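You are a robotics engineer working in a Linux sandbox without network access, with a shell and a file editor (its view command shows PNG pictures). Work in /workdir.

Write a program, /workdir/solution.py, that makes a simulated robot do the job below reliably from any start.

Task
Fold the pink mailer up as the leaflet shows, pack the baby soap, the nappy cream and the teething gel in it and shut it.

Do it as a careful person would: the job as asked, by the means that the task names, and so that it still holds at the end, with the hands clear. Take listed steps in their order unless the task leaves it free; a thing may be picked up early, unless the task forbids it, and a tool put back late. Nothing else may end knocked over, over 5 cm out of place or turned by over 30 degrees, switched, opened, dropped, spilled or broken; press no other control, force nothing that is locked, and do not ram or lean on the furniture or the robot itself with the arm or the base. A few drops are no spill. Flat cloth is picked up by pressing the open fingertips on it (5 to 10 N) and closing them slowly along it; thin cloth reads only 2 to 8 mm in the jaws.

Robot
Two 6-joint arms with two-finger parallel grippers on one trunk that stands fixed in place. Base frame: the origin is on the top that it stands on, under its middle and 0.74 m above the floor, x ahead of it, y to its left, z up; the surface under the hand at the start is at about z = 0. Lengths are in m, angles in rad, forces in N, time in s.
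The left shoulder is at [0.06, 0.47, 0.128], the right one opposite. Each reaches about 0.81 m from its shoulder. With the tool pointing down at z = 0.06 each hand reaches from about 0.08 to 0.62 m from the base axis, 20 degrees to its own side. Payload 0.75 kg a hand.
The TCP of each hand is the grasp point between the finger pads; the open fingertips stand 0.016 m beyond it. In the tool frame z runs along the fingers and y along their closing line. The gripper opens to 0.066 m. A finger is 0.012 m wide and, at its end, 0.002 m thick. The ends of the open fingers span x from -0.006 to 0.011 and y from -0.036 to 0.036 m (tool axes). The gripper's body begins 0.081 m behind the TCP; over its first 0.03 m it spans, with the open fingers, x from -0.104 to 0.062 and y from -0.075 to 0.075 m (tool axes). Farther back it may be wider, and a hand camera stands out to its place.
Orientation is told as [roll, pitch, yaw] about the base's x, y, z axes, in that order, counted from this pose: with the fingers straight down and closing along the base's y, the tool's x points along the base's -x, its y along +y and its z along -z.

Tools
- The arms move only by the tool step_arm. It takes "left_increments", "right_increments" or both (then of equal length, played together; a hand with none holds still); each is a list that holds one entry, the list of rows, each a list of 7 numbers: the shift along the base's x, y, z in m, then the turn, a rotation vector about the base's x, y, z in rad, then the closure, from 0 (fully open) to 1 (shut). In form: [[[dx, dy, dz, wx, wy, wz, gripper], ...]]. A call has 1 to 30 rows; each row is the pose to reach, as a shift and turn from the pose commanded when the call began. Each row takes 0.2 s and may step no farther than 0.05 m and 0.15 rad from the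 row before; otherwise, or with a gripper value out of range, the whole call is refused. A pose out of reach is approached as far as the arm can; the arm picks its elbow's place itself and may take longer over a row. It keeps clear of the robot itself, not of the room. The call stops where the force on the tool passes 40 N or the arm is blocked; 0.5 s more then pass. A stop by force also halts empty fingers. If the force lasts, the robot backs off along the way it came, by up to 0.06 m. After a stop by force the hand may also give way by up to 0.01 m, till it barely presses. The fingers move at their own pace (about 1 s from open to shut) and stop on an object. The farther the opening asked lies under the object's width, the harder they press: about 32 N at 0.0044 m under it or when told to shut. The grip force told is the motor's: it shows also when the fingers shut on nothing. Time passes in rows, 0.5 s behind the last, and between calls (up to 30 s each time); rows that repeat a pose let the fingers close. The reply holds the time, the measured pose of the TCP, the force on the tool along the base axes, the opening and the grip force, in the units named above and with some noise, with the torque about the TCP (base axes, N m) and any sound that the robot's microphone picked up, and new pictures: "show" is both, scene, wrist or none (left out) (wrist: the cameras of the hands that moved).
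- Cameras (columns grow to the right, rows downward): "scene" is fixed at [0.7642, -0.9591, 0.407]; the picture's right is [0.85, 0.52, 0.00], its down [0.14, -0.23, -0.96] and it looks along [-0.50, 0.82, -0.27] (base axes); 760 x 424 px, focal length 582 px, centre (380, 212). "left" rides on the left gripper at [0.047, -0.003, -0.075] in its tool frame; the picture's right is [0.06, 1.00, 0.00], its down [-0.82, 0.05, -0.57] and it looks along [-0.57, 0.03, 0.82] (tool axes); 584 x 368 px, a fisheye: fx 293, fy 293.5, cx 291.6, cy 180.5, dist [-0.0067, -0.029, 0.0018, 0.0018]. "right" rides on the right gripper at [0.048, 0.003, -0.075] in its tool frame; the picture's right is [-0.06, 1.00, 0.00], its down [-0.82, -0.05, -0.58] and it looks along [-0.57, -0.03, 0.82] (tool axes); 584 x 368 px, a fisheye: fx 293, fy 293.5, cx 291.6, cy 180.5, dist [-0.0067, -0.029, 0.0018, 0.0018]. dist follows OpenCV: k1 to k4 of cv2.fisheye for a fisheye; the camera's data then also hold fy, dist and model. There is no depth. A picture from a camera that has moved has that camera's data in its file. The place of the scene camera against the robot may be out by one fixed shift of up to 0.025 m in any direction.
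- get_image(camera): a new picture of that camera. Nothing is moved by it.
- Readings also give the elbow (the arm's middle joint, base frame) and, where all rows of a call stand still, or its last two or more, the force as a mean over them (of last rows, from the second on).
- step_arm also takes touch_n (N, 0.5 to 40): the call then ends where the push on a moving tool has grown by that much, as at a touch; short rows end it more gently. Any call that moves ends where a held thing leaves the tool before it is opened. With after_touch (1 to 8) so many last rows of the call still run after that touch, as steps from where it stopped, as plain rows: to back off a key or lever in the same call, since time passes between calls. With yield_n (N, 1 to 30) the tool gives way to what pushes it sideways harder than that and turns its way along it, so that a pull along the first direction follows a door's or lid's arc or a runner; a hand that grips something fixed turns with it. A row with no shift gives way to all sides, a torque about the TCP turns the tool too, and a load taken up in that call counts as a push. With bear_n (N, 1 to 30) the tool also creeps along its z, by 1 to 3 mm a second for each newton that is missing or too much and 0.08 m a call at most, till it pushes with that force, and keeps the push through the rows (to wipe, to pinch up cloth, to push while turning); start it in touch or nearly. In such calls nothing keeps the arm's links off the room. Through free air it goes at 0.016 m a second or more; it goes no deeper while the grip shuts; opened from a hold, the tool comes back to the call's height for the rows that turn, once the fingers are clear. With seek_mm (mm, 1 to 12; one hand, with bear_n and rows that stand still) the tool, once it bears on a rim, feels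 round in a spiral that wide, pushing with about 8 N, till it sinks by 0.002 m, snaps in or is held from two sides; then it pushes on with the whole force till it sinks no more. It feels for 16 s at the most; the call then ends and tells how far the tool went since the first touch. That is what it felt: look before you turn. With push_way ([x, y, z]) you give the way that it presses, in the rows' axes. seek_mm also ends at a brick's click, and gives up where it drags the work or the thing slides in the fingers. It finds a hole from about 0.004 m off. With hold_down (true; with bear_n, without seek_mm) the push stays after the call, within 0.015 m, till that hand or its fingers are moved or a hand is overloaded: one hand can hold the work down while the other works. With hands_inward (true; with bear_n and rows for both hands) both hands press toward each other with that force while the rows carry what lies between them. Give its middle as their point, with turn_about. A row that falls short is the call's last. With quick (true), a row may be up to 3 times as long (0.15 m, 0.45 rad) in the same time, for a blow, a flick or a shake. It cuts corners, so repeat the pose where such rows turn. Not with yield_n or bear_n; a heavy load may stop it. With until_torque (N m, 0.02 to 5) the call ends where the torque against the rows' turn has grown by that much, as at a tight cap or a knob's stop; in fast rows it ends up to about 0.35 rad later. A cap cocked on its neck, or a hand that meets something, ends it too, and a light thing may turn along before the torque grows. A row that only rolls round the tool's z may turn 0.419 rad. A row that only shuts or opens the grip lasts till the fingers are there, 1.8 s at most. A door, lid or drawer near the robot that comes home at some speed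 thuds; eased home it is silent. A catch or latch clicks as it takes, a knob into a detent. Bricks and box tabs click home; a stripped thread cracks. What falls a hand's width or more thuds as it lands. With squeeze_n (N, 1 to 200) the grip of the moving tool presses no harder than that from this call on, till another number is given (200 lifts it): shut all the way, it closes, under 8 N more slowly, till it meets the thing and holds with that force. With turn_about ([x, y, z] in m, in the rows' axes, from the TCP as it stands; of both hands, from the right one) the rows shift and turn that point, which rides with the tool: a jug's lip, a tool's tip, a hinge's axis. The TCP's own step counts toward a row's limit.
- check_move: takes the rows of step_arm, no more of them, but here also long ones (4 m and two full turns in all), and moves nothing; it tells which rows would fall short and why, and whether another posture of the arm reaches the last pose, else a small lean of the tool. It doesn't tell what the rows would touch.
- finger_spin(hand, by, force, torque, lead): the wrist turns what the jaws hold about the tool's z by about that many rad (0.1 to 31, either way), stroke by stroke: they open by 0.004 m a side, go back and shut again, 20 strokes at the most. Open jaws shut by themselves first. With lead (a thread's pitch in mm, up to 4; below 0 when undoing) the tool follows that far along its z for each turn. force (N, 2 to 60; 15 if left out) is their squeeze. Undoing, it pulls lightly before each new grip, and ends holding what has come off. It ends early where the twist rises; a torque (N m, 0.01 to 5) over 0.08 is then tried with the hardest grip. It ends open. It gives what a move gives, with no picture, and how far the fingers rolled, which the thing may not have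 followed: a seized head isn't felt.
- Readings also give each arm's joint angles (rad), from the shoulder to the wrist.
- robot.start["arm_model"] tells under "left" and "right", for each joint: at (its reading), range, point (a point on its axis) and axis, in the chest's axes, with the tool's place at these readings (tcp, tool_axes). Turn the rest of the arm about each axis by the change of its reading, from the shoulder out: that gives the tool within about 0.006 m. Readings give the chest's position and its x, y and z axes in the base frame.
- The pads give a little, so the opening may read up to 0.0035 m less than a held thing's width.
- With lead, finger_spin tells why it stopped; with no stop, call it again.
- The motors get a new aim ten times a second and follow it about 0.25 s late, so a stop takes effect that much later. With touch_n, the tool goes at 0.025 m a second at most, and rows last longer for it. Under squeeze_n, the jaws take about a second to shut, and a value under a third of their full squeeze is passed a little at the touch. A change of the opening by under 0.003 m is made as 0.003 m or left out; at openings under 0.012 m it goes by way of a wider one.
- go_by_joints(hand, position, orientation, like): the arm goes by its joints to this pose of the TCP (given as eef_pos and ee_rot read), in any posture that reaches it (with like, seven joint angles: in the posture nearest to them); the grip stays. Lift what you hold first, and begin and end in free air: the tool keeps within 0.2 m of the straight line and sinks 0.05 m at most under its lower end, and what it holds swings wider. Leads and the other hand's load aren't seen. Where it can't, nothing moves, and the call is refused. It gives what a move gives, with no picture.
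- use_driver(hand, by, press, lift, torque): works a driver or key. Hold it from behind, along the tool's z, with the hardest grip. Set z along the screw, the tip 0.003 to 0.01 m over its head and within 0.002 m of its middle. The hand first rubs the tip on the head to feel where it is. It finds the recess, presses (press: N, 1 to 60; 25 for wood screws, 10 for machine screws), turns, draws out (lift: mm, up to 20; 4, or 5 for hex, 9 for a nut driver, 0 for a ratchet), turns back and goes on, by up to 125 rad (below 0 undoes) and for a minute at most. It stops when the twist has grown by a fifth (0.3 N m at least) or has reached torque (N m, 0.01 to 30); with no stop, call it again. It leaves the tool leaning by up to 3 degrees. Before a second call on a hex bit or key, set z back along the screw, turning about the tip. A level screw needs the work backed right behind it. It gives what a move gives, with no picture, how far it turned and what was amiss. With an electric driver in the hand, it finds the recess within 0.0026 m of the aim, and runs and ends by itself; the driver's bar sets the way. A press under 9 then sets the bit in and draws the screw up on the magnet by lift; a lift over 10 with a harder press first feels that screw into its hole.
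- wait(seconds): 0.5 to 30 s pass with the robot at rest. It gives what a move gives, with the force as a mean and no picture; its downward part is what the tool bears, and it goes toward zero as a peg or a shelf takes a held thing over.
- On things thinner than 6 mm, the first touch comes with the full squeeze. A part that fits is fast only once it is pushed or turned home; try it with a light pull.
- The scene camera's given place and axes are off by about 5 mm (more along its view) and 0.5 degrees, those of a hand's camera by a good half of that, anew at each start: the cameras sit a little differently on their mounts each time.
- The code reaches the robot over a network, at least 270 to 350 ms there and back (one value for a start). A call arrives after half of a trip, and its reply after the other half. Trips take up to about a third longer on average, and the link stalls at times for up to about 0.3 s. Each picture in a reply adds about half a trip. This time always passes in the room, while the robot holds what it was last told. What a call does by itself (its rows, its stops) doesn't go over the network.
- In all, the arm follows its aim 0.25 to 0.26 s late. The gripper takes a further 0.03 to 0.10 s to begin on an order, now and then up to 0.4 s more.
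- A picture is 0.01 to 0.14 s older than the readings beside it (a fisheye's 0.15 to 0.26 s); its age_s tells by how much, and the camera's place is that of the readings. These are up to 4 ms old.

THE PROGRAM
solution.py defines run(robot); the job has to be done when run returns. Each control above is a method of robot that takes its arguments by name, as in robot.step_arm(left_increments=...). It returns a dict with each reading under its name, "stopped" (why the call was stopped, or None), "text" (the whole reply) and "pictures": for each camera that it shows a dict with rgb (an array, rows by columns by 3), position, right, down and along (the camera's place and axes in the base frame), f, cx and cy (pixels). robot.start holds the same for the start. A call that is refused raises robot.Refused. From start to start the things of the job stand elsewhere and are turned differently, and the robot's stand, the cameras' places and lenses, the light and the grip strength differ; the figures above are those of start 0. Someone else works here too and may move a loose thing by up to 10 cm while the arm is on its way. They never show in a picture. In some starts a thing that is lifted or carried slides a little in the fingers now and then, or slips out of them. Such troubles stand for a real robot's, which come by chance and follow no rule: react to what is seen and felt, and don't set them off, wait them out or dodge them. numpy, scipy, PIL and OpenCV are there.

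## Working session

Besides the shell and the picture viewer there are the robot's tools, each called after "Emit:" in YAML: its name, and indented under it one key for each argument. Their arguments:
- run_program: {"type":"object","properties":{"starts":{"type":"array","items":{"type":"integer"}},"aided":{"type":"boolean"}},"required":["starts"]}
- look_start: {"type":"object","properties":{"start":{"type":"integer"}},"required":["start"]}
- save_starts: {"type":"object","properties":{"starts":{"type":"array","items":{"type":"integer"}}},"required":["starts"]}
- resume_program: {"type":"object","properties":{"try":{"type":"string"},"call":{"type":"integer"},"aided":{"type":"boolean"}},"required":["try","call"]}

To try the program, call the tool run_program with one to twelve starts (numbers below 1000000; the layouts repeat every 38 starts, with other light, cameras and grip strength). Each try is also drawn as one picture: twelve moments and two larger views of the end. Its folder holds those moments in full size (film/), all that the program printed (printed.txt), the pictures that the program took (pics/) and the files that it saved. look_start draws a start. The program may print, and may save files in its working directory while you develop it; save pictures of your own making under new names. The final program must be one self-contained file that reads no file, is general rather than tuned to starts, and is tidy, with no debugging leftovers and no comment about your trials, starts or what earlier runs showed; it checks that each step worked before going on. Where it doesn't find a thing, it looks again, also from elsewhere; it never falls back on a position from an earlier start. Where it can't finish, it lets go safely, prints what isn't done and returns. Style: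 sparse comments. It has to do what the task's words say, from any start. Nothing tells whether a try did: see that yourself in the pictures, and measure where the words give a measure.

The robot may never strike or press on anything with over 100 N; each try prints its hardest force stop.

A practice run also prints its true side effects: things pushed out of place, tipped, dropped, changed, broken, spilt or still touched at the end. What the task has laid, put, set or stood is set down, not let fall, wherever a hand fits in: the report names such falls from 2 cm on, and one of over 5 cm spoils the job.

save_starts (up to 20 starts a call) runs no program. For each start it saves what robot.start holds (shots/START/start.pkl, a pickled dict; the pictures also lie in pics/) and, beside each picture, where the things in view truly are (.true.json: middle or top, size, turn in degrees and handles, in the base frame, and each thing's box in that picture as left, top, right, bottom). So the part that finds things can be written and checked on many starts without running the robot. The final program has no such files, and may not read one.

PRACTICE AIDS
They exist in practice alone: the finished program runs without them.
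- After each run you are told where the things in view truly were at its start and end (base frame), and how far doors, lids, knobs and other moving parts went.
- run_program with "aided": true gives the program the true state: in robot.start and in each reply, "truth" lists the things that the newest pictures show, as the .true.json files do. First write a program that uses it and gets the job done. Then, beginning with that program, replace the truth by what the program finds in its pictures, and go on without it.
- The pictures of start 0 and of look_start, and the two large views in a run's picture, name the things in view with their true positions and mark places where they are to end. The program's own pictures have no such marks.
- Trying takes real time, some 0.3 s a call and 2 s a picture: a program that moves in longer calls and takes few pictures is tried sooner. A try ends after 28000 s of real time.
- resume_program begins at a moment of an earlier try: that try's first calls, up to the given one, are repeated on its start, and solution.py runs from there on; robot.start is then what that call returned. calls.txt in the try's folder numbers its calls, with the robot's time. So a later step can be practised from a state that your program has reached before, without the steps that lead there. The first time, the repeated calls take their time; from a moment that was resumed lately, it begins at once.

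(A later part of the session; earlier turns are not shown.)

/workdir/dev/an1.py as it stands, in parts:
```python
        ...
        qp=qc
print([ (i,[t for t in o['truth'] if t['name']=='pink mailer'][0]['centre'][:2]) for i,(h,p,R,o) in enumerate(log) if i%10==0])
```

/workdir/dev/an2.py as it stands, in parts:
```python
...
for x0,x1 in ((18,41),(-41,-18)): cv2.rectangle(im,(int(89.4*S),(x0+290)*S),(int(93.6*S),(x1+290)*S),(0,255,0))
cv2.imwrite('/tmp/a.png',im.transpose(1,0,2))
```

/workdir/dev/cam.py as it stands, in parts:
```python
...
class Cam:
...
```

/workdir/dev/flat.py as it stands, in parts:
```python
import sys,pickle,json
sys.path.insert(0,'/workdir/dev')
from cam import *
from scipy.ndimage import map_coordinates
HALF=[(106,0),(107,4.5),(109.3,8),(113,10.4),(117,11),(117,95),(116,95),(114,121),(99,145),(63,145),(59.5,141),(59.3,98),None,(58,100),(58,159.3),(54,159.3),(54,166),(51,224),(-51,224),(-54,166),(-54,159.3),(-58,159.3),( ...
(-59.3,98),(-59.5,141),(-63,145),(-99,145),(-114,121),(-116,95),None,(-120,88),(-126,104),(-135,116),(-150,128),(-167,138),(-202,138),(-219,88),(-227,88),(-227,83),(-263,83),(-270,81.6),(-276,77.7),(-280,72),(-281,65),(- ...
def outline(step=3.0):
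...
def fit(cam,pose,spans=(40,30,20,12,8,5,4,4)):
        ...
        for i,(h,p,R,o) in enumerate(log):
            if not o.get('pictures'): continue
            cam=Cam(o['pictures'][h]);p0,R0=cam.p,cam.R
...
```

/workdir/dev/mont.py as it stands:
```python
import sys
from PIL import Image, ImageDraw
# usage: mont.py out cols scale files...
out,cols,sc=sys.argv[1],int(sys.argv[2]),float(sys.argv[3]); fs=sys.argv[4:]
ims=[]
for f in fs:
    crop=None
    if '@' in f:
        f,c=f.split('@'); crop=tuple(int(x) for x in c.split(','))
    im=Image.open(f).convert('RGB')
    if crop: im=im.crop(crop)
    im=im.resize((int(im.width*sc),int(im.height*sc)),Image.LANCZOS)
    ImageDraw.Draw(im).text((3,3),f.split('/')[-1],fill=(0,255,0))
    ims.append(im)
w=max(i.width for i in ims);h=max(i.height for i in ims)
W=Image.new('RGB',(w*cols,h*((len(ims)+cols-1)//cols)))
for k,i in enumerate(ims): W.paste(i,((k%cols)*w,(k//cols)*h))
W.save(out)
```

View /workdir/runs/003_start19/film.png

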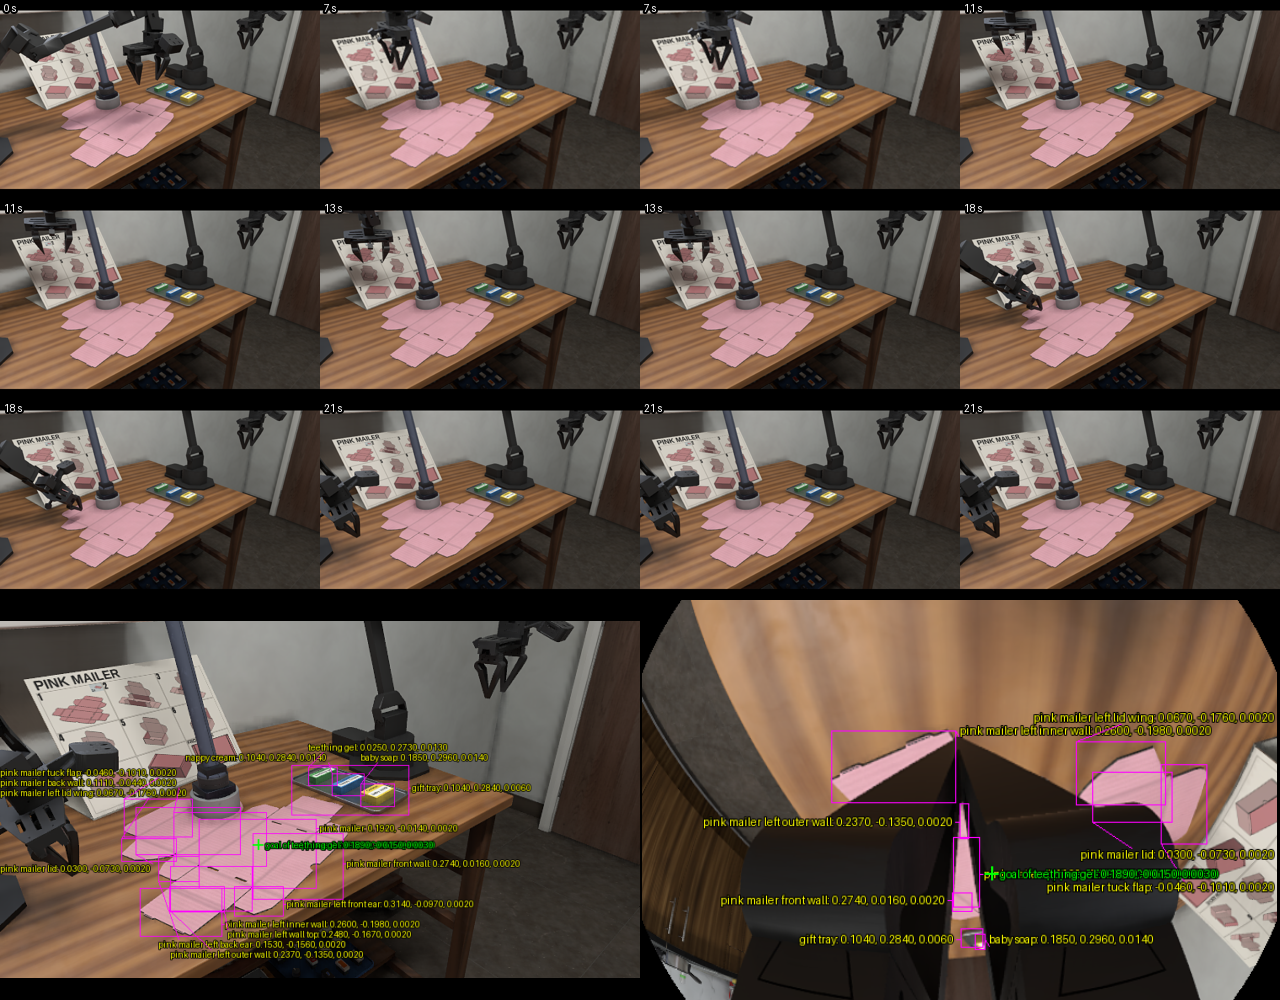

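```bash
mkdir -p /workdir/src && cd /workdir && cat > src/a_math.py <<'EOF'
import cv2
import numpy as np
from scipy.ndimage import map_coordinates
from scipy.optimize import least_squares
from scipy.spatial.transform import Rotation

MM = 0.001
DEG = np.pi / 180
EX, EY, EZ = np.eye(3)
DOWN = np.diag([-1.0, 1.0, -1.0])


class Trouble(Exception):
    """A step that could not be done."""


def vec(*v):
    return np.array(v, float)


def unit(v):
    v = np.asarray(v, float)
    return v / np.linalg.norm(v)


def cross(a, b):
    a, b = np.asarray(a), np.asarray(b)
    return a[..., [1, 2, 0]] * b[..., [2, 0, 1]] - a[..., [2, 0, 1]] * b[..., [1, 2, 0]]


def turn(w):
    t = np.sqrt(w[0] ** 2 + w[1] ** 2 + w[2] ** 2)
    if t < 1e-12:
        return np.eye(3)
    x, y, z = w[0] / t, w[1] / t, w[2] / t
    k = np.array([[0, -z, y], [z, 0, -x], [-y, x, 0]])
    return np.eye(3) + np.sin(t) * k + (1 - np.cos(t)) * k @ k


def rotvec(rot):
    v = vec(rot[2, 1] - rot[1, 2], rot[0, 2] - rot[2, 0], rot[1, 0] - rot[0, 1]) / 2
    s, c = np.sqrt(v @ v), (np.trace(rot) - 1) / 2
    if c < -0.9:
        return Rotation.from_matrix(rot).as_rotvec()
    return v if s < 1e-9 else v * np.arctan2(s, c) / s


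def from_rpy(rpy):
    return Rotation.from_euler("xyz", rpy).as_matrix() @ DOWN


def to_rpy(rot):
    return Rotation.from_matrix(rot @ DOWN).as_euler("xyz")


def wrap(a):
    return (a + np.pi) % (2 * np.pi) - np.pi


class Pose:
    def __init__(self, p=(0, 0, 0), rot=None):
        self.p = np.array(p, float)
        self.rot = np.eye(3) if rot is None else rot

    def __matmul__(self, other):
        return Pose(self.p + self.rot @ other.p, self.rot @ other.rot)

    def __call__(self, points):
        return np.asarray(points) @ self.rot.T + self.p

    def __add__(self, shift):
        return Pose(self.p + shift, self.rot)

    def inv(self):
        return Pose(-self.rot.T @ self.p, self.rot.T)

    def toward(self, other, t):
        return Pose(self.p + t * (other.p - self.p), turn(t * rotvec(other.rot @ self.rot.T)) @ self.rot)

    def ahead(self, d):
        return self + self.rot[:, 2] * d


def about(point, w):
    rot = turn(w)
    return Pose(point - rot @ point, rot)


def on_table(x, y, yaw):
    return Pose((x, y, 0), turn(EZ * yaw))
EOF
cat > src/b_arm.py <<'EOF'
from a_math import *
#--
JOINTS = [0, 1, 3, 4, 5, 6]
TIP = Pose((0.003, 0, 0.016))
GAP = 0.066
STIFFNESS = vec(110, 200, 170, 25, 37, 10)


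class Chain:
    """Kinematics of one arm, from the model that the robot tells."""

    def __init__(self, start, name):
        model = start["arm_model"][name]
        chest = np.round(start["chest position"], 3)
        self.at = np.array(model["at"])[JOINTS]
        self.low, self.high = np.array(model["range"])[JOINTS].T
        self.points = np.array(model["point"])[JOINTS] + chest
        self.axes = np.array([unit(model["axis"][j]) for j in JOINTS])
        self.tool = Pose(model["tcp"] + chest, Rotation.from_matrix(np.transpose(model["tool_axes"])).as_matrix())

    def links(self, q):
        frame, points, axes = Pose(), [], []
        for point, axis, angle in zip(self.points, self.axes, q - self.at):
            points.append(frame(point))
            axes.append(frame.rot @ axis)
            frame = frame @ about(point, axis * angle)
        return frame @ self.tool, np.array(points), np.array(axes)

    def tcp(self, q):
        return self.links(q)[0]

    def solve(self, goal, q):
        for _ in range(40):
            tcp, points, axes = self.links(q)
            err = np.r_[goal.p - tcp.p, 0.2 * rotvec(goal.rot @ tcp.rot.T)]
            if err @ err < 1e-10:
                break
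            jac = np.hstack([cross(axes, tcp.p - points), 0.2 * axes])
            step = np.linalg.solve(jac @ jac.T + 1e-5 * np.eye(6), jac @ err)
            q = np.clip(q + step * min(1, 0.4 / np.abs(step).max()), self.low + 0.02, self.high - 0.02)
        return q, np.sqrt(err @ err)

    def loads(self, q, push):
        tcp, points, axes = self.links(q)
        weight = np.zeros(6)
        for n, mass, centre in ((2, 0.8, 0.3 * points[1] + 0.7 * points[2]),
                                (3, 0.75, 0.15 * points[2] + 0.85 * points[3]),
                                (5, 0.75, tcp.ahead(-0.125).p)):
            weight[:n] += (cross(centre - points[:n], -9.81 * mass * EZ) * axes[:n]).sum(1)
        return weight, cross(axes, (tcp @ TIP).p - points) @ push


class Hand:
    """One arm. Its poses are the true ones of the point between the fingertips."""

    def __init__(self, start, name):
        self.name = name
        self.side = 1 if name == "left" else -1
        self.chain = Chain(start, name)
        self.offsets = np.zeros(6)
        self.mount = np.zeros(6)
        self.read(start)
        self.grip = 0.0
        self.push = np.zeros(3)
        self.rebase()

    def read(self, reply):
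        self.told = Pose(reply[self.name + "_eef_pos"], from_rpy(reply[self.name + "_ee_rot"]))
        self.q_told = self.chain.solve(self.told, np.array(reply[self.name + "_joint angles"])[JOINTS])[0]
        self.force = np.array(reply[self.name + "_contact_force"])
        self.gap = reply[self.name + "_finger_gap"]

    def rebase(self):
        self.sent = self.told
        self.q = self.q_told + self.offsets
        self.aim = self.now
        self.slide = np.zeros(6)
        self.trim = np.zeros(6)

    @property
    def now(self):
        return self.chain.tcp(self.q_told + self.offsets) @ TIP

    def command(self, aim, push):
        """The pose to ask for so that the sagging, sticking joints end at the aim."""
        q, miss = self.chain.solve(aim @ TIP.inv(), self.q)
        if miss > 0.01:
            raise Trouble(f"the {self.name} hand can't reach {aim.p.round(3)}")
        self.slide = np.clip(self.slide + (q - self.q) / 0.002, -1, 1)
        self.q, self.aim, self.push = q, aim, push
        weight, effort = self.chain.loads(q, push)
        sag = vec(0, 2.7, 2.6, 15, 14, 0) * weight
        stick = vec(1.5, 6, 8, 3.5, 3.5, 3.5) + vec(0, 1, 0, 0, 0, 0) * np.abs(weight)
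        return self.chain.tcp(q - self.offsets + self.trim + (stick * self.slide - sag) / 1000 + effort / STIFFNESS)


class Arms:
    """Collects rows for both hands and plays them."""

    def __init__(self, robot):
        self.robot = robot
        self.left, self.right = self.hands = [Hand(robot.start, n) for n in ("left", "right")]
        self.rows = []
        self.heard = ""

    def hand(self, side):
        return self.left if side > 0 else self.right

    def call(self, tool, **args):
        reply = getattr(self.robot, tool)(**args)
        if "left_eef_pos" in reply:
            for hand in self.hands:
                hand.read(reply)
        return reply

    def move(self, *goals, speed=0.12, spin=0.55, rows=1):
        """Each goal is (hand, pose or None[, grip or None[, push]])."""
        plan = {}
        for hand, pose, grip, push in ((tuple(g) + (None, None))[:4] for g in goals):
            pose = hand.aim if pose is None else pose
            plan[hand] = (hand.aim, pose, hand.push, np.zeros(3) if push is None else np.asarray(push, float),
                          hand.grip, hand.grip if grip is None else grip)
            angle = np.linalg.norm(rotvec(pose.rot @ hand.aim.rot.T))
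            rows = max(rows, np.linalg.norm(pose.p - hand.aim.p) / speed / 0.2, angle / spin / 0.2)
        rows = int(np.ceil(rows - 1e-6))
        for t in np.arange(1, rows + 1) / rows:
            row = {}
            for hand, (a, b, push_a, push_b, grip_a, grip_b) in plan.items():
                hand.grip = grip_a + t * (grip_b - grip_a)
                row[hand] = (hand.command(a.toward(b, t), push_a + t * (push_b - push_a)), hand.grip)
            self.rows.append(row)

    def play(self, **args):
        rows, self.rows = self.rows, []
        used = [h for h in self.hands if any(h in row for row in rows)]
        last = {h: (h.sent, next(row[h][1] for row in rows if h in row)) for h in used}
        full = []
        for row in rows:
            row = {**last, **row}
            n = max(int(max(np.linalg.norm(row[h][0].p - last[h][0].p) / 0.048,
                            np.linalg.norm(rotvec(row[h][0].rot @ last[h][0].rot.T)) / 0.13)) + 1 for h in used)
            full += [{h: (last[h][0].toward(row[h][0], k / n), row[h][1]) for h in used} for k in range(1, n + 1)]
            last = row
        reply = None
        while full:
            n = 1
            while n < min(30, len(full)) and all(
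                    np.linalg.norm(rotvec(full[n][h][0].rot @ h.sent.rot.T)) < 1.6 for h in used):
                n += 1
            part, full = full[:n], full[n:]
            steps = {h.name + "_increments": [[np.r_[row[h][0].p - h.sent.p, rotvec(row[h][0].rot @ h.sent.rot.T),
                                                     np.clip(row[h][1], 0, 1)].tolist() for row in part]] for h in used}
            reply = self.call("step_arm", **steps, **args)
            for h in used:
                h.sent = part[-1][h][0]
            if reply["stopped"]:
                for h in used:
                    h.rebase()
                raise Trouble("a move was stopped: " + str(reply["stopped"]))
        return reply

    def go(self, *goals, **how):
        self.move(*goals, **how)
        return self.play()

    def settle(self, *hands, within=0.0008, tries=3):
        """In free air, trims the commands till the hands stand at their aims."""
        self.play()
        for _ in range(tries):
            off = [h for h in hands if np.linalg.norm(h.now.p - h.aim.p) > within]
            if not off:
                break
            for h in off:
                err = h.q - h.q_told - h.offsets
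                big = np.abs(err) > vec(1, 1, 1.2, 3, 2.5, 6) / 1000
                same = np.sign(err) * h.slide > 0.5
                h.slide = np.where(big & ~same, 0.7 * np.sign(err), h.slide)
                h.trim = np.clip(h.trim + 0.8 * err * big, -0.02, 0.02)
            self.go(*[(h, None, None, h.push) for h in off], rows=2)


def tool(fingers, jaws):
    """The rotation with the fingers along one direction and the tool's y as near as can be to another."""
    z = unit(fingers)
    x = unit(cross(jaws, z))
    return np.column_stack([x, cross(z, x), z])
EOF
cat > src/c_cam.py <<'EOF'
from b_arm import *
#--
class View:
    """A picture with its camera."""

    def __init__(self, data, hand=None):
        self.rgb = data["rgb"]
        u, _, vt = np.linalg.svd(np.column_stack([data["right"], data["down"], data["along"]]))
        self.pose = Pose(data["position"], u @ vt)
        self.f = vec(data["f"], data.get("fy", data["f"]))
        self.c = vec(data["cx"], data["cy"])
        self.k = np.array(data["dist"]) if data.get("model") == "fisheye" else None
        self.hand = hand
        if hand:
            self.q, self.gap = hand.q_told, hand.gap
            self.in_tool = hand.told.inv() @ self.pose
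            self.pose = self.placed(hand.offsets, hand.mount)

    def placed(self, offsets, mount):
        return self.hand.chain.tcp(self.q + offsets) @ Pose(self.in_tool.p + mount[:3], turn(mount[3:]) @ self.in_tool.rot)

    def bulge(self, t):
        t = t * t
        return 1 + t * (self.k[0] + t * (self.k[1] + t * (self.k[2] + t * self.k[3])))

    def lens(self, x):
        if self.k is None:
            return x[..., :2] / np.maximum(x[..., 2:], 1e-3) * self.f + self.c
        r = np.hypot(x[..., 0], x[..., 1]) + 1e-12
        t = np.minimum(np.arctan2(r, x[..., 2]), 1.7)
        return x[..., :2] * (t * self.bulge(t) / r)[..., None] * self.f + self.c

    def project(self, points):
        return self.lens(self.pose.inv()(points))

    def rays(self, uv):
        m = (np.asarray(uv, float) - self.c) / self.f
        d = np.hypot(m[..., 0], m[..., 1]) + 1e-12
        t = np.arctan(d)
        if self.k is not None:
            for _ in range(8):
                t = d / self.bulge(t)
        return np.concatenate([m * (np.sin(t) / d)[..., None], np.cos(t)[..., None]], -1) @ self.pose.rot.T

    def at_height(self, uv, z):
        d = self.rays(uv)
        return self.pose.p + d * (z - self.pose.p[2]) / np.minimum(d[..., 2:], -1e-3)
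EOF
cat > dev/harness.py <<'EOF'
import sys,pickle,os,time,json
sys.path[:0]=['/workdir/src','/workdir/dev']
from c_cam import *
from PIL import Image
np.set_printoptions(precision=1,suppress=True,linewidth=200)
LOG=None
def log(*a):
    global LOG
    if LOG is None: LOG=open('log.txt','a')
    print(*a,file=LOG,flush=True)
SHORT={'front wall':'F','back wall':'B','lid':'lid','tuck flap':'tuck','left front ear':'fe-','right front ear':'fe+','left back ear':'be-','right back ear':'be+','left outer wall':'o-','right outer wall':'o+','left wall top':'t-','right wall top':'t+','left inner wall':'i-','right inner wall':'i+','left lid wing':'w-','right lid wing':'w+'}
class Spy:
    def __init__(s,robot,n=0):
        s.r=robot;s.start=robot.start;s.Refused=robot.Refused;s.n=n;s.T={};s.note(robot.start);s.k=0;s.hist=[]
    def note(s,o):
        s.last=o
        s.fresh={t['name']:t for t in o.get('truth',[])}
        s.T.update(s.fresh)
    def __getattr__(s,name):
        if name.startswith('__'): raise AttributeError(name)
        f=getattr(s.r,name)
        def g(**k):
            o=f(**k);s.n+=1;s.note(o)
            for l in o['text'].split('\n'):
                if not l.startswith(('clock','left_','right_','chest','left joints','right joints','truth')) and l.strip(): log('   [%d] %s'%(s.n,l[:300]))
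            return o
        return g
    def box(s):
        m=s.T['pink mailer'];i=s.T['pink mailer inside'];yaw=(m['yaw']-90)*DEG
        d=np.array(m['centre'][:2])-i['top'][:2]
        if d@[np.cos(yaw),np.sin(yaw)]<0: yaw=wrap(yaw+np.pi)
        return on_table(*m['centre'][:2],yaw)
    def state(s):
        m=s.T['pink mailer']
        return 'box %s yaw %s tilt %s '%(m['centre'],m['yaw'],m['tilt'])+' '.join('%s=%.0f'%(SHORT[n[12:]],t['now']) for n,t in sorted(s.fresh.items()) if 'now' in t and abs(t['now'])>0.4)
    def snap(s,tag,*cams):
        for c in cams or ('scene',):
            o=s.get_image(camera=c)
            Image.fromarray(o['pictures'][c]['rgb']).save('s%02d_%s_%s.png'%(s.k,tag,c));s.k+=1
def rep(arms,tag,*hands):
    B=arms.robot.box().inv()
    log('[%d]'%arms.robot.n,tag,*['%s at %s err %s F %s gap %.1f |'%(h.name[0],B(h.now.p)*1000,B.rot@(h.now.p-h.aim.p)*1000,B.rot@h.force,h.gap*1000) for h in hands],arms.robot.state())
def save(obj,arms,tag):
    r=arms.robot;arms.robot=None
    pickle.dump((obj,r.n,r.T),open('ck_%s.pkl'%tag,'wb'));arms.robot=r
    log('CHECKPOINT',tag,'call',r.n)
def load(path,robot):
    obj,n,T=pickle.load(open(path,'rb'))
    spy=Spy(robot,n);T.update(spy.T);spy.T=T
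    (obj if isinstance(obj,Arms) else obj.arms).robot=spy
    return obj
def quickcal(arms):
    import flat,cam
    spy=arms.robot;box=spy.box();pose=[*box.p[:2],rotvec(box.rot)[2]]
    for h in arms.hands:
        arms.call('go_by_joints',hand=h.name,position=[0.28,0.3*h.side,0.25],orientation=[0,0,0]);h.rebase();h.sent=Pose([0.28,0.3*h.side,0.25],DOWN)
    D={h:[] for h in arms.hands}
    for x,y,z,f,j in ((0.2,0.13,0.2,(-0.45,-0.3,-1),(0,1,0)),(0.2,0.12,0.1,(0,-0.3,-1),(1,0,0)),(0.26,0.13,0.12,(-0.4,-0.1,-1),(1,0.6,0)),(0.16,0.13,0.14,(0.2,-0.1,-1),(1,-0.3,0))):
        arms.move(*[(h,Pose((x,box.p[1]+y*h.side,z),tool(vec(*f)*(1,h.side,1),vec(*j)*(h.side,1,1)))) for h in arms.hands])
        arms.go(*[(h,None) for h in arms.hands],rows=2)
        for h in arms.hands:
            d=arms.call('get_image',camera=h.name)['pictures'][h.name]
            c=cam.Cam(d);n,e,H,_=flat.fit(c,pose)
            D[h].append((View(d,h),c.p,c.R,np.linalg.cholesky(np.linalg.inv(np.linalg.inv(H)*4+np.diag([1e-7]*3+[1e-6]*3))).T));log(h.name,n,round(e,2))
    def res(x):
        r=[];M=about(box.p,EZ*x[26])+vec(x[24],x[25],0)
        for i,h in enumerate(arms.hands):
            y=x[12*i:12*i+12]
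            for v,p,R,W in D[h]:
                P=M@v.placed(y[:6],y[6:]);r.append(W@np.r_[P.p-p,rotvec(P.rot@R.T)])
            r.append(y/([0.03,0.015,0.015,0.06,0.04,0.06]+[0.002]*3+[0.004]*3))
        return np.concatenate(r+[x[24:]/[0.0003,0.0003,0.005]])
    o=least_squares(res,np.zeros(27))
    for i,h in enumerate(arms.hands):
        h.offsets,h.mount=o.x[12*i:12*i+6],o.x[12*i+6:12*i+12];h.q=h.q+h.offsets;h.aim=h.chain.tcp(h.q)@TIP
        log(h.name,h.offsets*1000,h.mount*1000,o.cost)
EOF
sed -i 's/(99,145),(63,145)/(99,146.3),(63,146.3)/; s/(-63,145),(-99,145)/(-63,146.3),(-99,146.3)/; s/(59.5,141)/(59.5,142.5)/; s/(-59.5,141)/(-59.5,142.5)/; s/(114,121)/(114.4,121)/; s/(-114,121)/(-114.4,121)/; s/(-126,104),(-135,116),(-150,128),(-167,138),(-202,138),(-219,88)/(-125.6,104),(-134.5,116.3),(-149.5,128.8),(-166,138.4),(-202.3,138.4),(-219.7,88)/' dev/flat.py
cat > solution.py <<'EOF'
import sys; sys.path[:0]=['/workdir/src','/workdir/dev']
from harness import *
def run(robot):
    spy=Spy(robot);A=Arms(spy);L,R=A.hands
    quickcal(A)
    A.go((L,Pose((0.28,0.3,0.2),tool((0,0,-1),(1,0,0)))),(R,Pose((0.28,-0.3,0.2),tool((0,0,-1),(-1,0,0)))))
    save(A,A,'cal')
    sc=View(robot.start['pictures']['scene']);c=sc.pose
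    out=[]
    for j,g in ((-c.rot[:,0],0),(-c.rot[:,0],1),(c.rot[:,2],1)):
        A.move((R,Pose(c((0,0.1,0.38)),tool(c.rot[:,1],j)),g),rows=6);A.settle(R);rep(A,'show',R)
        spy.snap('grip');out.append((sc,R.now))
    pickle.dump(out,open('grip.pkl','wb'))
    B=spy.box()
    P=lambda x,y,z,f=(0,0,-1),j=(-1,0,0):B@Pose(vec(x,y,z)*MM,tool(f,j))
    A.go((R,P(0,-150,100)))
    A.move((R,P(0,0,12),0));A.settle(R);rep(A,'above',R)
    for z in (9,7,5,4,3,2,1,-1,-4,-8,-12,-18):
        A.go((R,P(0,0,z)));rep(A,'z%d'%z,R)
    A.go((R,P(0,0,-8)));rep(A,'back',R)
    spy.snap('press')
    for x in (10,20,40,60):
        A.go((R,P(x,0,-8)),speed=0.03);spy.snap('drag');rep(A,'drag',R)
    A.go((R,about(R.aim.p,-EZ*20*DEG)@R.aim),spin=0.2);spy.snap('drag');rep(A,'turn',R)
    A.go((R,R.aim+EZ*0.08));spy.snap('drag');rep(A,'up',R)
    save(A,A,'drag')
EOF
```

```text
(no output)
```

Emit:
run_program:
  starts: [19]
  aided: true

```text
start 19: the program ran to its end; ended at 90 s after 62 calls; force stops 0; side effects: none; picture: runs/005_start19/film.png
truly, at the start (base frame, m): pink mailer middle [0.192, -0.014, 0.002], turned 110.0 degrees; baby soap middle [0.185, 0.296, 0.014], turned 98.0 degrees; pink mailer inside top [0.189, -0.015, 0.003], turned 110.0 degrees; nappy cream middle [0.104, 0.284, 0.014], turned 98.0 degrees; teething gel middle [0.025, 0.273, 0.013], turned 98.0 degrees; pink mailer front wall middle [0.274, 0.016, 0.002], turned to 0.0 degrees (shut 90.0, open 0.0); pink mailer left front ear middle [0.314, -0.097, 0.002], turned to -0.0 degrees (shut 90.0, open 0.0); pink mailer right front ear middle [0.232, 0.128, 0.002], turned to -0.0 degrees (shut 90.0, open 0.0); pink mailer left outer wall middle [0.237, -0.135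, 0.002], turned to -0.0 degrees (shut 90.0, open 0.0); pink mailer left wall top middle [0.248, -0.167, 0.002], turned to 0.0 degrees (shut 90.0, open 0.0); pink mailer right outer wall middle [0.148, 0.107, 0.002], turned to -0.0 degrees (shut 90.0, open 0.0); pink mailer back wall middle [0.111, -0.044, 0.002], turned to -0.0 degrees (shut 90.0, open 0.0); pink mailer left inner wall middle [0.26, -0.198, 0.002], turned to 0.0 degrees (shut 90.0, open 0.0); pink mailer right wall top middle [0.137, 0.139, 0.002], turned to 0.0 degrees (shut 90.0, open 0.0); pink mailer left back ear middle [0.153, -0.156, 0.002], turned to 0.0 degrees (shut 90.0, open 0.0); pink mailer right back ear middle [0.071, 0.069, 0.002], turned to 0.0 degrees (shut 90.0, open 0.0)
truly, at the end (base frame, m): pink mailer middle [0.232, 0.01, 0.002], turned 113.0 degrees; baby soap middle [0.185, 0.302, 0.014], turned 99.0 degrees; pink mailer inside top [0.228, 0.009, 0.003], turned 113.0 degrees; nappy cream middle [0.104, 0.289, 0.014], turned 100.0 degrees; teething gel middle [0.026, 0.276, 0.013], turned 100.0 degrees; pink mailer front wall middle [0.312, 0.045, 0.002], turned to 0.1 degrees (shut 90.0, open 0.0); pink mailer back wall middle [0.152, -0.024, 0.002], turned to 0.0 degrees (shut 90.0, open 0.0); pink mailer left outer wall middle [0.283, -0.108, 0.002], turned to 0.0 degrees (shut 90.0, open 0.0); pink mailer left front ear middle [0.358, -0.065, 0.002], turned to 0.0 degrees (shut 90.0, open 0.0); pink mailer right outer wall middle [0.181, 0.129, 0.002], turned to 0.2 degrees (shut 90.0, open 0.0); pink mailer right front ear middle [0.263, 0.155, 0.002], turned to 0.0 degrees (shut 90.0, open 0.0); pink mailer left back ear middle [0.201, -0.134, 0.002], turned to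 0.0 degrees (shut 90.0, open 0.0); pink mailer left wall top middle [0.297, -0.139, 0.002], turned to -0.0 degrees (shut 90.0, open 0.0); pink mailer right back ear middle [0.106, 0.086, 0.002], turned to 0.0 degrees (shut 90.0, open 0.0); pink mailer right wall top middle [0.167, 0.16, 0.002], turned to 0.2 degrees (shut 90.0, open 0.0); pink mailer lid middle [0.074, -0.058, 0.002], turned to -0.0 degrees (shut 90.0, open 0.0)
truly, parts that move: pink mailer front wall turns from 90 (shut) to 0 (open) degrees: 0 at the start, 0 to 0.1 on the way, 0.1 at the end; pink mailer left front ear turns from 90 (shut) to 0 (open) degrees: -0 at the start, -0 to -0 on the way, 0 at the end; pink mailer right front ear turns from 90 (shut) to 0 (open) degrees: -0 at the start, -0 to -0 on the way, 0 at the end; pink mailer left outer wall turns from 90 (shut) to 0 (open) degrees: -0 at the start, -0 to 0.1 on the way, 0 at the end; pink mailer left wall top turns from 90 (shut) to 0 (open) degrees: 0 at the start, 0 to 0 on the way, -0 at the end; pink mailer right outer wall turns from 90 (shut) to 0 (open) degrees: -0 at the start, -0 to 0.3 on the way, 0.2 at the end; pink mailer back wall turns from 90 (shut) to 0 (open) degrees: -0 at the start, -0 to 0.1 on the way, 0 at the end; pink mailer left inner wall turns from 90 (shut) to 0 (open) degrees: 0 at the start, 0 to 0 on the way, 0 at the end
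```

```bash
cd /workdir && D=$(ls -d runs/* | tail -1); cat $D/log.txt; tail -3 $D/calls.txt
```

```text
   [4] taken
left 319 0.26
   [5] taken
right 332 0.24
   [8] taken
left 335 0.22
   [9] taken
right 301 0.21
   [11] taken
left 276 0.18
   [12] taken
right 221 0.19
   [14] taken
left 348 0.17
   [15] taken
right 401 0.27
left [ 20.8   5.9  -7.4 -20.8 -24.3 108.2] [-0.3  0.4  2.6  1.5 -1.3 -0.6] 14.00954482441407
right [-11.9   0.3  -3.5   6.9  27.2   6.3] [ 1.8 -0.2  1.1 -3.5 -2.4  0.1] 14.00954482441407
CHECKPOINT cal call 16
[20] show r at [ 287.6 -288.5  193.5] err [0.8 1.8 6.8] F [4.8 1.5 0.2] gap 65.9 | box [0.192, -0.014, 0.002] yaw 110.0 tilt 0 
   [21] taken
[25] show r at [ 285.9 -291.   187.9] err [-0.9 -0.7  1.2] F [6.5 1.2 1.8] gap 0.0 | box [0.192, -0.014, 0.002] yaw 110.0 tilt 0 
   [26] taken
[30] show r at [ 285.7 -292.4  171.9] err [ -1.   -2.1 -14.8] F [3.  1.  0.6] gap 0.0 | box [0.192, -0.014, 0.002] yaw 110.0 tilt 0 
   [31] taken
[36] above r at [ 1.   0.1 11.5] err [ 1.   0.1 -0.5] F [-0.2 -0.8  0.2] gap 65.9 | box [0.192, -0.014, 0.002] yaw 110.0 tilt 0 
[37] z9 r at [ 1.   0.6 10.7] err [1.  0.6 1.7] F [-0.8 -0.2  0.8] gap 65.9 | box [0.192, -0.014, 0.002] yaw 110.0 tilt 0 
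[38] z7 r at [0.4 0.6 9.2] err [0.4 0.6 2.2] F [0.4 0.9 0.1] gap 65.9 | box [0.192, -0.014, 0.002] yaw 110.0 tilt 0 
[39] z5 r at [0.5 0.9 7.5] err [0.5 0.9 2.5] F [1.  0.7 0.8] gap 65.9 | box [0.192, -0.014, 0.002] yaw 110.0 tilt 0 
[40] z4 r at [0.4 0.3 6.4] err [0.4 0.3 2.4] F [ 0.  -0.5  1.2] gap 65.9 | box [0.192, -0.014, 0.002] yaw 110.0 tilt 0 
[41] z3 r at [0.5 0.6 4.6] err [0.5 0.6 1.6] F [0.3 0.4 1.8] gap 65.9 | box [0.192, -0.014, 0.002] yaw 110.0 tilt 0 
[42] z2 r at [0.5 0.6 3.5] err [0.5 0.6 1.5] F [0.1 0.5 1.8] gap 65.9 | box [0.192, -0.014, 0.002] yaw 110.0 tilt 0 
[43] z1 r at [0.5 0.6 3. ] err [0.5 0.6 2. ] F [-0.1  0.4  1.3] gap 65.9 | box [0.192, -0.014, 0.002] yaw 110.0 tilt 0 
[44] z-1 r at [0.6 0.6 2.1] err [0.6 0.6 3.1] F [ 0.3 -0.5 10.6] gap 65.9 | box [0.192, -0.014, 0.002] yaw 110.0 tilt 0 
[45] z-4 r at [0.6 0.6 2.1] err [0.6 0.6 6.1] F [-1.1 -1.  14.1] gap 65.9 | box [0.192, -0.014, 0.002] yaw 110.0 tilt 0 
[46] z-8 r at [0.7 0.7 2.1] err [ 0.7  0.7 10.1] F [-3.7 -5.2 18.5] gap 65.9 | box [0.192, -0.014, 0.002] yaw 110.0 tilt 0 
[47] z-12 r at [0.2 1.4 2.2] err [ 1.5  2.  14.2] F [-3.8 -8.  24.4] gap 65.9 | box [0.193, -0.013, 0.002] yaw 110.0 tilt 0 
[48] z-18 r at [0.3 1.1 2.3] err [ 1.9  2.7 20.3] F [ -5.9 -10.3  32.7] gap 65.9 | box [0.193, -0.012, 0.002] yaw 110.0 tilt 0 
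[49] back r at [1.4 2.  4.3] err [ 3.4  4.5 12.3] F [-1.4 -1.5 -0.6] gap 65.9 | box [0.193, -0.011, 0.002] yaw 110.0 tilt 0 
   [50] taken
   [52] taken
[52] drag r at [1.9 3.5 2.1] err [-3.6  7.1 10.1] F [-5.4 -5.3 11.7] gap 65.9 | box [0.195, -0.009, 0.002] yaw 110.0 tilt 0 
   [54] taken
[54] drag r at [1.7 3.  2.3] err [-7.3  9.6 10.3] F [-6.5 -3.6 12. ] gap 65.9 | box [0.2, -0.004, 0.002] yaw 110.0 tilt 0 
   [56] taken
[56] drag r at [4.  2.6 2.1] err [-9.2 11.5 10.1] F [-6.8 -3.4 10.6] gap 65.9 | box [0.214, 0.003, 0.002] yaw 112.0 tilt 0 
   [58] taken
[58] drag r at [7.  2.7 2.1] err [-8.9 12.2 10.1] F [-7.1 -2.   9.7] gap 65.9 | box [0.23, 0.009, 0.002] yaw 113.0 tilt 0 
   [60] taken
[60] turn r at [12.  -4.8  2.2] err [-1.4  5.7 10.2] F [-4.8 -5.2  9.3] gap 65.9 | box [0.232, 0.011, 0.002] yaw 113.0 tilt 0 
   [62] taken
[62] up r at [12.6 -7.8 73.9] err [-1.1  1.8  1.9] F [-0.6  0.5 -1.9] gap 65.9 | box [0.232, 0.01, 0.002] yaw 113.0 tilt 0 
CHECKPOINT drag call 62
60 87.1 s get_image
61 89.2 s step_arm
62 89.5 s get_image
```

```bash
cd /workdir && cat > dev/grip.py <<'EOF'
import sys; sys.path[:0]=['/workdir/src','/workdir/dev']
from harness import *
out=pickle.load(open('runs/005_start19/grip.pkl','rb'));ims=[];S=3
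for k,(v,P) in enumerate(out):
    im=cv2.imread('runs/005_start19/s%02d_grip_scene.png'%k)
    im=(255*(im/255)**0.55).astype(np.uint8)
    Z,U=np.meshgrid(np.arange(-230*S,20*S)/S*MM,np.arange(-120*S,100*S)/S*MM,indexing='ij')
    W=np.stack([U,0*U,Z] if k==2 else [0*U,U,Z],-1)
    uv=v.project(P(W)).astype(np.float32);im=cv2.remap(im,uv[...,0],uv[...,1],cv2.INTER_CUBIC)
    for x in range(-220,20,20): cv2.putText(im,str(x),(0,(x+230)*S+4),0,0.4,(0,255,0)); im[(x+230)*S,::6]=(0,255,0)
    for y in range(-120,100,20): cv2.putText(im,str(y),((y+120)*S-10,12),0,0.4,(0,255,0)); im[::6,(y+120)*S]=(0,255,0)
    ims.append(im)
cv2.imwrite('/tmp/a.png',np.hstack(ims))
EOF
python3 dev/grip.py
```

```text
(no output)
```

View /tmp/a.png

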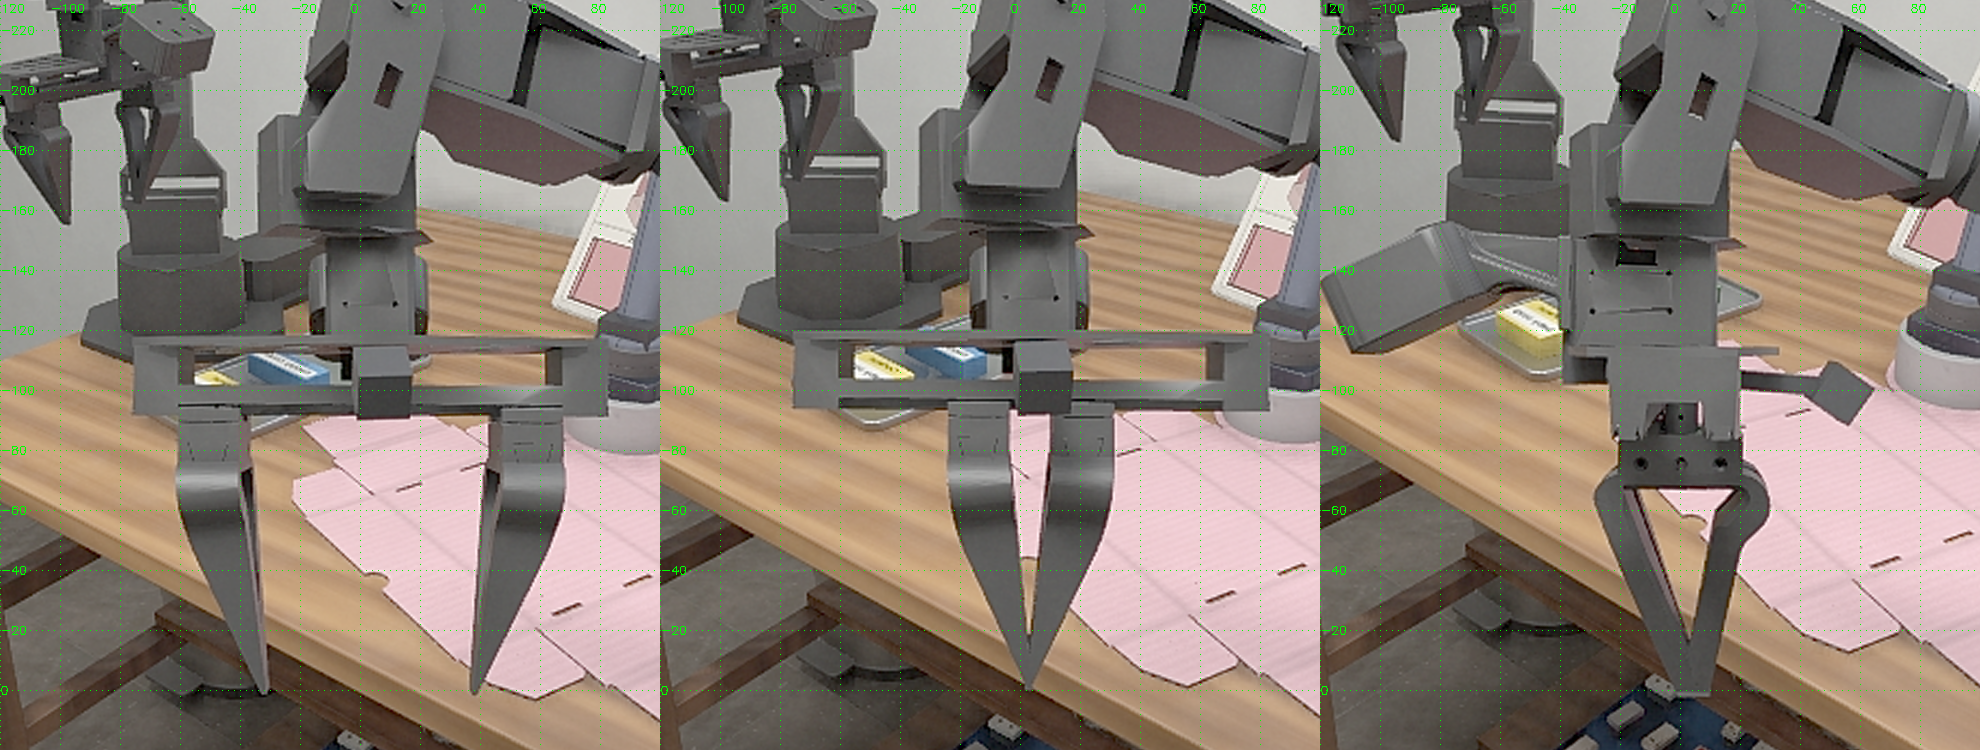

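```bash
cd /workdir && sed -i "s/'right joints','truth'/'right joints','truth','taken'/" dev/harness.py && cat > solution.py <<'EOF'
import sys; sys.path[:0]=['/workdir/src','/workdir/dev']
from harness import *
def run(robot):
    A=load('/workdir/runs/005_start19/ck_drag.pkl',robot);spy=A.robot;L,R=A.hands
    B=spy.box()
    P=lambda x,y,z,f=(0,0,-1),j=(-1,0,0):B@Pose(vec(x,y,z)*MM,tool(f,j))
    for tgt in ((0,0,0.03),(-0.03,0,0.15)):
        o=spy.check_move(right_increments=[[list(vec(*tgt)-R.sent.p)+[0,0,0,0]]])
    A.go((R,P(0,-240,60,(0,1,-1),(-1,0,0)),1))
    A.go((L,P(0,30,80,(0,-0.5,-1),(1,0,0)),0))
    A.move((L,P(0,30,8,(0,-0.5,-1),(1,0,0))));A.settle(L);rep(A,'above',L)
    A.go((L,P(0,30,2,(0,-0.5,-1),(1,0,0)),0,-EZ*10),rows=4);rep(A,'hold',L)
    Q=lambda y,z,f=(0,0.8,-1):P(0,y,z,f,(0,1,0))
    A.move((R,Q(-235,40)));A.move((R,Q(-235,6)));A.settle(R);rep(A,'above',R)
    A.go((R,Q(-235,-1)),speed=0.02);rep(A,'down',R)
    for y in (-228,-224,-220):
        A.go((R,Q(y,-0.5)),speed=0.02);rep(A,'in',R)
    spy.snap('edge','right');rep(A,'edge',R,L)
    for y,z in ((-220,4),(-219,10),(-217,20),(-212,35)):
        A.go((R,Q(y,z)),speed=0.03);spy.snap('lift','right');rep(A,'lift',R)
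    spy.snap('lift','scene');rep(A,'lift',R)
    save(A,A,'lift')
EOF
cat > dev/table.py <<'EOF'
import sys; sys.path[:0]=['/workdir/src','/workdir/dev']
from harness import *
ims=[]
for k in (1,7,9,10,11,14,19,24,29,31,34,37):
    v=View(pickle.load(open(f'shots/{k}/start.pkl','rb'))['pictures']['scene'])
    X,Y=np.meshgrid(np.arange(-200,480,2)*MM,np.arange(-450,450,2)*MM,indexing='ij')
    uv=v.project(np.stack([X,Y,0*X],-1)).astype(np.float32);im=cv2.remap(v.rgb[...,::-1],uv[...,0],uv[...,1],1)
    for x in range(-200,480,100): im[(x+200)//2,::4]=(0,255,0)
    for y in range(-400,450,100): im[::4,(y+450)//2]=(0,255,0)
    ims.append(im)
cv2.imwrite('/tmp/b.png',np.vstack([np.hstack(ims[i:i+4]) for i in (0,4,8)]))
EOF
python3 dev/table.py
```

```text
(no output)
```

Emit:
resume_program:
  try: "005_start19"
  call: 62
  aided: true

```text
start 19: the program ran to its end; ended at 124 s after 26 calls; force stops 0; side effects: gift box is still touched; picture: runs/006_start19/film.png
truly, at the start (base frame, m): pink mailer middle [0.192, -0.014, 0.002], turned 110.0 degrees; baby soap middle [0.185, 0.296, 0.014], turned 98.0 degrees; pink mailer inside top [0.189, -0.015, 0.003], turned 110.0 degrees; nappy cream middle [0.104, 0.284, 0.014], turned 98.0 degrees; teething gel middle [0.025, 0.273, 0.013], turned 98.0 degrees; pink mailer front wall middle [0.274, 0.016, 0.002], turned to 0.0 degrees (shut 90.0, open 0.0); pink mailer left front ear middle [0.314, -0.097, 0.002], turned to -0.0 degrees (shut 90.0, open 0.0); pink mailer right front ear middle [0.232, 0.128, 0.002], turned to -0.0 degrees (shut 90.0, open 0.0); pink mailer left outer wall middle [0.237, -0.135, 0.002], turned to -0.0 degrees (shut 90.0, open 0.0); pink mailer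 left wall top middle [0.248, -0.167, 0.002], turned to 0.0 degrees (shut 90.0, open 0.0); pink mailer right outer wall middle [0.148, 0.107, 0.002], turned to -0.0 degrees (shut 90.0, open 0.0); pink mailer back wall middle [0.111, -0.044, 0.002], turned to -0.0 degrees (shut 90.0, open 0.0); pink mailer left inner wall middle [0.26, -0.198, 0.002], turned to 0.0 degrees (shut 90.0, open 0.0); pink mailer right wall top middle [0.137, 0.139, 0.002], turned to 0.0 degrees (shut 90.0, open 0.0); pink mailer left back ear middle [0.153, -0.156, 0.002], turned to 0.0 degrees (shut 90.0, open 0.0); pink mailer right back ear middle [0.071, 0.069, 0.002], turned to 0.0 degrees (shut 90.0, open 0.0)
truly, at the end (base frame, m): pink mailer middle [0.232, 0.011, 0.002], turned 113.0 degrees; baby soap middle [0.185, 0.302, 0.014], turned 99.0 degrees; pink mailer inside top [0.228, 0.009, 0.003], turned 113.0 degrees; nappy cream middle [0.104, 0.289, 0.014], turned 100.0 degrees; teething gel middle [0.026, 0.276, 0.013], turned 100.0 degrees; pink mailer left inner wall middle [0.31, -0.169, 0.002], turned to -0.0 degrees (shut 90.0, open 0.0); pink mailer left wall top middle [0.297, -0.139, 0.002], turned to -0.0 degrees (shut 90.0, open 0.0); pink mailer right outer wall middle [0.181, 0.129, 0.002], turned to 0.2 degrees (shut 90.0, open 0.0); pink mailer back wall middle [0.152, -0.024, 0.002], turned to 0.0 degrees (shut 90.0, open 0.0); pink mailer front wall middle [0.312, 0.045, 0.002], turned to 0.1 degrees (shut 90.0, open 0.0); pink mailer left outer wall middle [0.283, -0.108, 0.002], turned to 0.1 degrees (shut 90.0, open 0.0); pink mailer right back ear middle [0.106, 0.086, 0.002], turned to 0.0 degrees (shut 90.0, open 0.0); pink mailer right front ear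 middle [0.263, 0.155, 0.002], turned to 0.0 degrees (shut 90.0, open 0.0); pink mailer right wall top middle [0.167, 0.16, 0.002], turned to 0.2 degrees (shut 90.0, open 0.0); pink mailer left front ear middle [0.358, -0.065, 0.002], turned to 0.0 degrees (shut 90.0, open 0.0); pink mailer left back ear middle [0.201, -0.134, 0.002], turned to 0.0 degrees (shut 90.0, open 0.0)
truly, parts that move: pink mailer front wall turns from 90 (shut) to 0 (open) degrees: 0 at the start, 0 to 0.1 on the way, 0.1 at the end; pink mailer left front ear turns from 90 (shut) to 0 (open) degrees: -0 at the start, -0 to -0 on the way, 0 at the end; pink mailer right front ear turns from 90 (shut) to 0 (open) degrees: -0 at the start, -0 to -0 on the way, 0 at the end; pink mailer left outer wall turns from 90 (shut) to 0 (open) degrees: -0 at the start, -0 to 0.1 on the way, 0.1 at the end; pink mailer left wall top turns from 90 (shut) to 0 (open) degrees: 0 at the start, 0 to 0 on the way, -0 at the end; pink mailer right outer wall turns from 90 (shut) to 0 (open) degrees: -0 at the start, -0 to 0.3 on the way, 0.2 at the end; pink mailer back wall turns from 90 (shut) to 0 (open) degrees: -0 at the start, -0 to 0.1 on the way, 0 at the end; pink mailer left inner wall turns from 90 (shut) to 0 (open) degrees: 0 at the start, 0 to 0 on the way, -0 at the end
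```

```bash
cd /workdir && D=$(ls -d runs/* | tail -1); cat $D/log.txt; tail -1 $D/calls.txt; python3 dev/mont.py /tmp/a.png 3 0.8 $D/s*.png
```

```text
   [63] right hand would fall short: row 1 (row 1: the arm would meet the robot's body; short by 0.097 m and 0.0 rad; no clear posture reaches the last pose from here)
   [64] right hand would fall short: row 1 (row 1: the arm would meet the robot's body; short by 0.091 m and 0.0 rad; no clear posture reaches the last pose from here)
[70] above l at [-1.1 30.5  6.9] err [-1.1  0.5 -1.1] F [-0.8  0.5 -2.5] gap 65.9 | box [0.232, 0.01, 0.002] yaw 113.0 tilt 0 
[71] hold l at [-0.5 30.3  4.2] err [-0.5  0.3  2.2] F [-0.2 -1.  18.6] gap 65.9 | box [0.232, 0.01, 0.002] yaw 113.0 tilt 0 
[74] above r at [   0.  -235.4    6.3] err [0.4 0.5 0.3] F [-0.2  0.3 -2.1] gap 0.0 | box [0.232, 0.011, 0.002] yaw 113.0 tilt 0 
[75] down r at [  -0.4 -235.1    1.1] err [-0.   0.8  2.1] F [-0.  -1.3  6.4] gap 0.0 | box [0.232, 0.011, 0.002] yaw 113.0 tilt 0 
[76] in r at [  -0.4 -235.     1. ] err [ 0.  -6.1  1.5] F [-2.9 -5.2  8. ] gap 0.0 | box [0.232, 0.011, 0.002] yaw 113.0 tilt 0 
[77] in r at [   0.1 -234.5    1.1] err [ 0.5 -9.5  1.6] F [-7.2 -8.  11.4] gap 0.0 | box [0.232, 0.011, 0.002] yaw 113.0 tilt 0 
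[78] in r at [   1.7 -231.9    0.8] err [  2.1 -11.    1.3] F [-7.1 -9.3 11.6] gap 0.0 | box [0.232, 0.011, 0.002] yaw 113.0 tilt 0 
[79] edge r at [   1.7 -231.9    0.8] err [  2.1 -11.    1.3] F [-7.1 -9.3 11.6] gap 0.0 | l at [-0.9 29.4  4.1] err [-0.5  0.4  2.1] F [-0.3  0.7 20.1] gap 65.9 | box [0.232, 0.011, 0.002] yaw 113.0 tilt 0 
[81] lift r at [   0.9 -221.6    5.7] err [ 1.3 -0.7  1.7] F [-0.1  0.5 -2.7] gap 0.0 | box [0.232, 0.011, 0.002] yaw 113.0 tilt 0 
[83] lift r at [   1.  -220.3   12.2] err [ 1.4 -0.4  2.2] F [ 0.8  0.2 -1.9] gap 0.0 | box [0.232, 0.011, 0.002] yaw 113.0 tilt 0 
[85] lift r at [   1.9 -218.5   21.4] err [ 2.3 -0.6  1.4] F [ 0.1 -0.  -1.6] gap 0.0 | box [0.232, 0.011, 0.002] yaw 113.0 tilt 0 
[87] lift r at [   0.5 -213.1   36. ] err [ 0.9 -0.2  1. ] F [-0.1  0.5 -2. ] gap 0.0 | box [0.232, 0.011, 0.002] yaw 113.0 tilt 0 
[88] lift r at [   0.5 -213.1   36. ] err [ 0.9 -0.2  1. ] F [-0.1  0.5 -2. ] gap 0.0 | box [0.232, 0.011, 0.002] yaw 113.0 tilt 0 
CHECKPOINT lift call 88
88 123.9 s get_image
```

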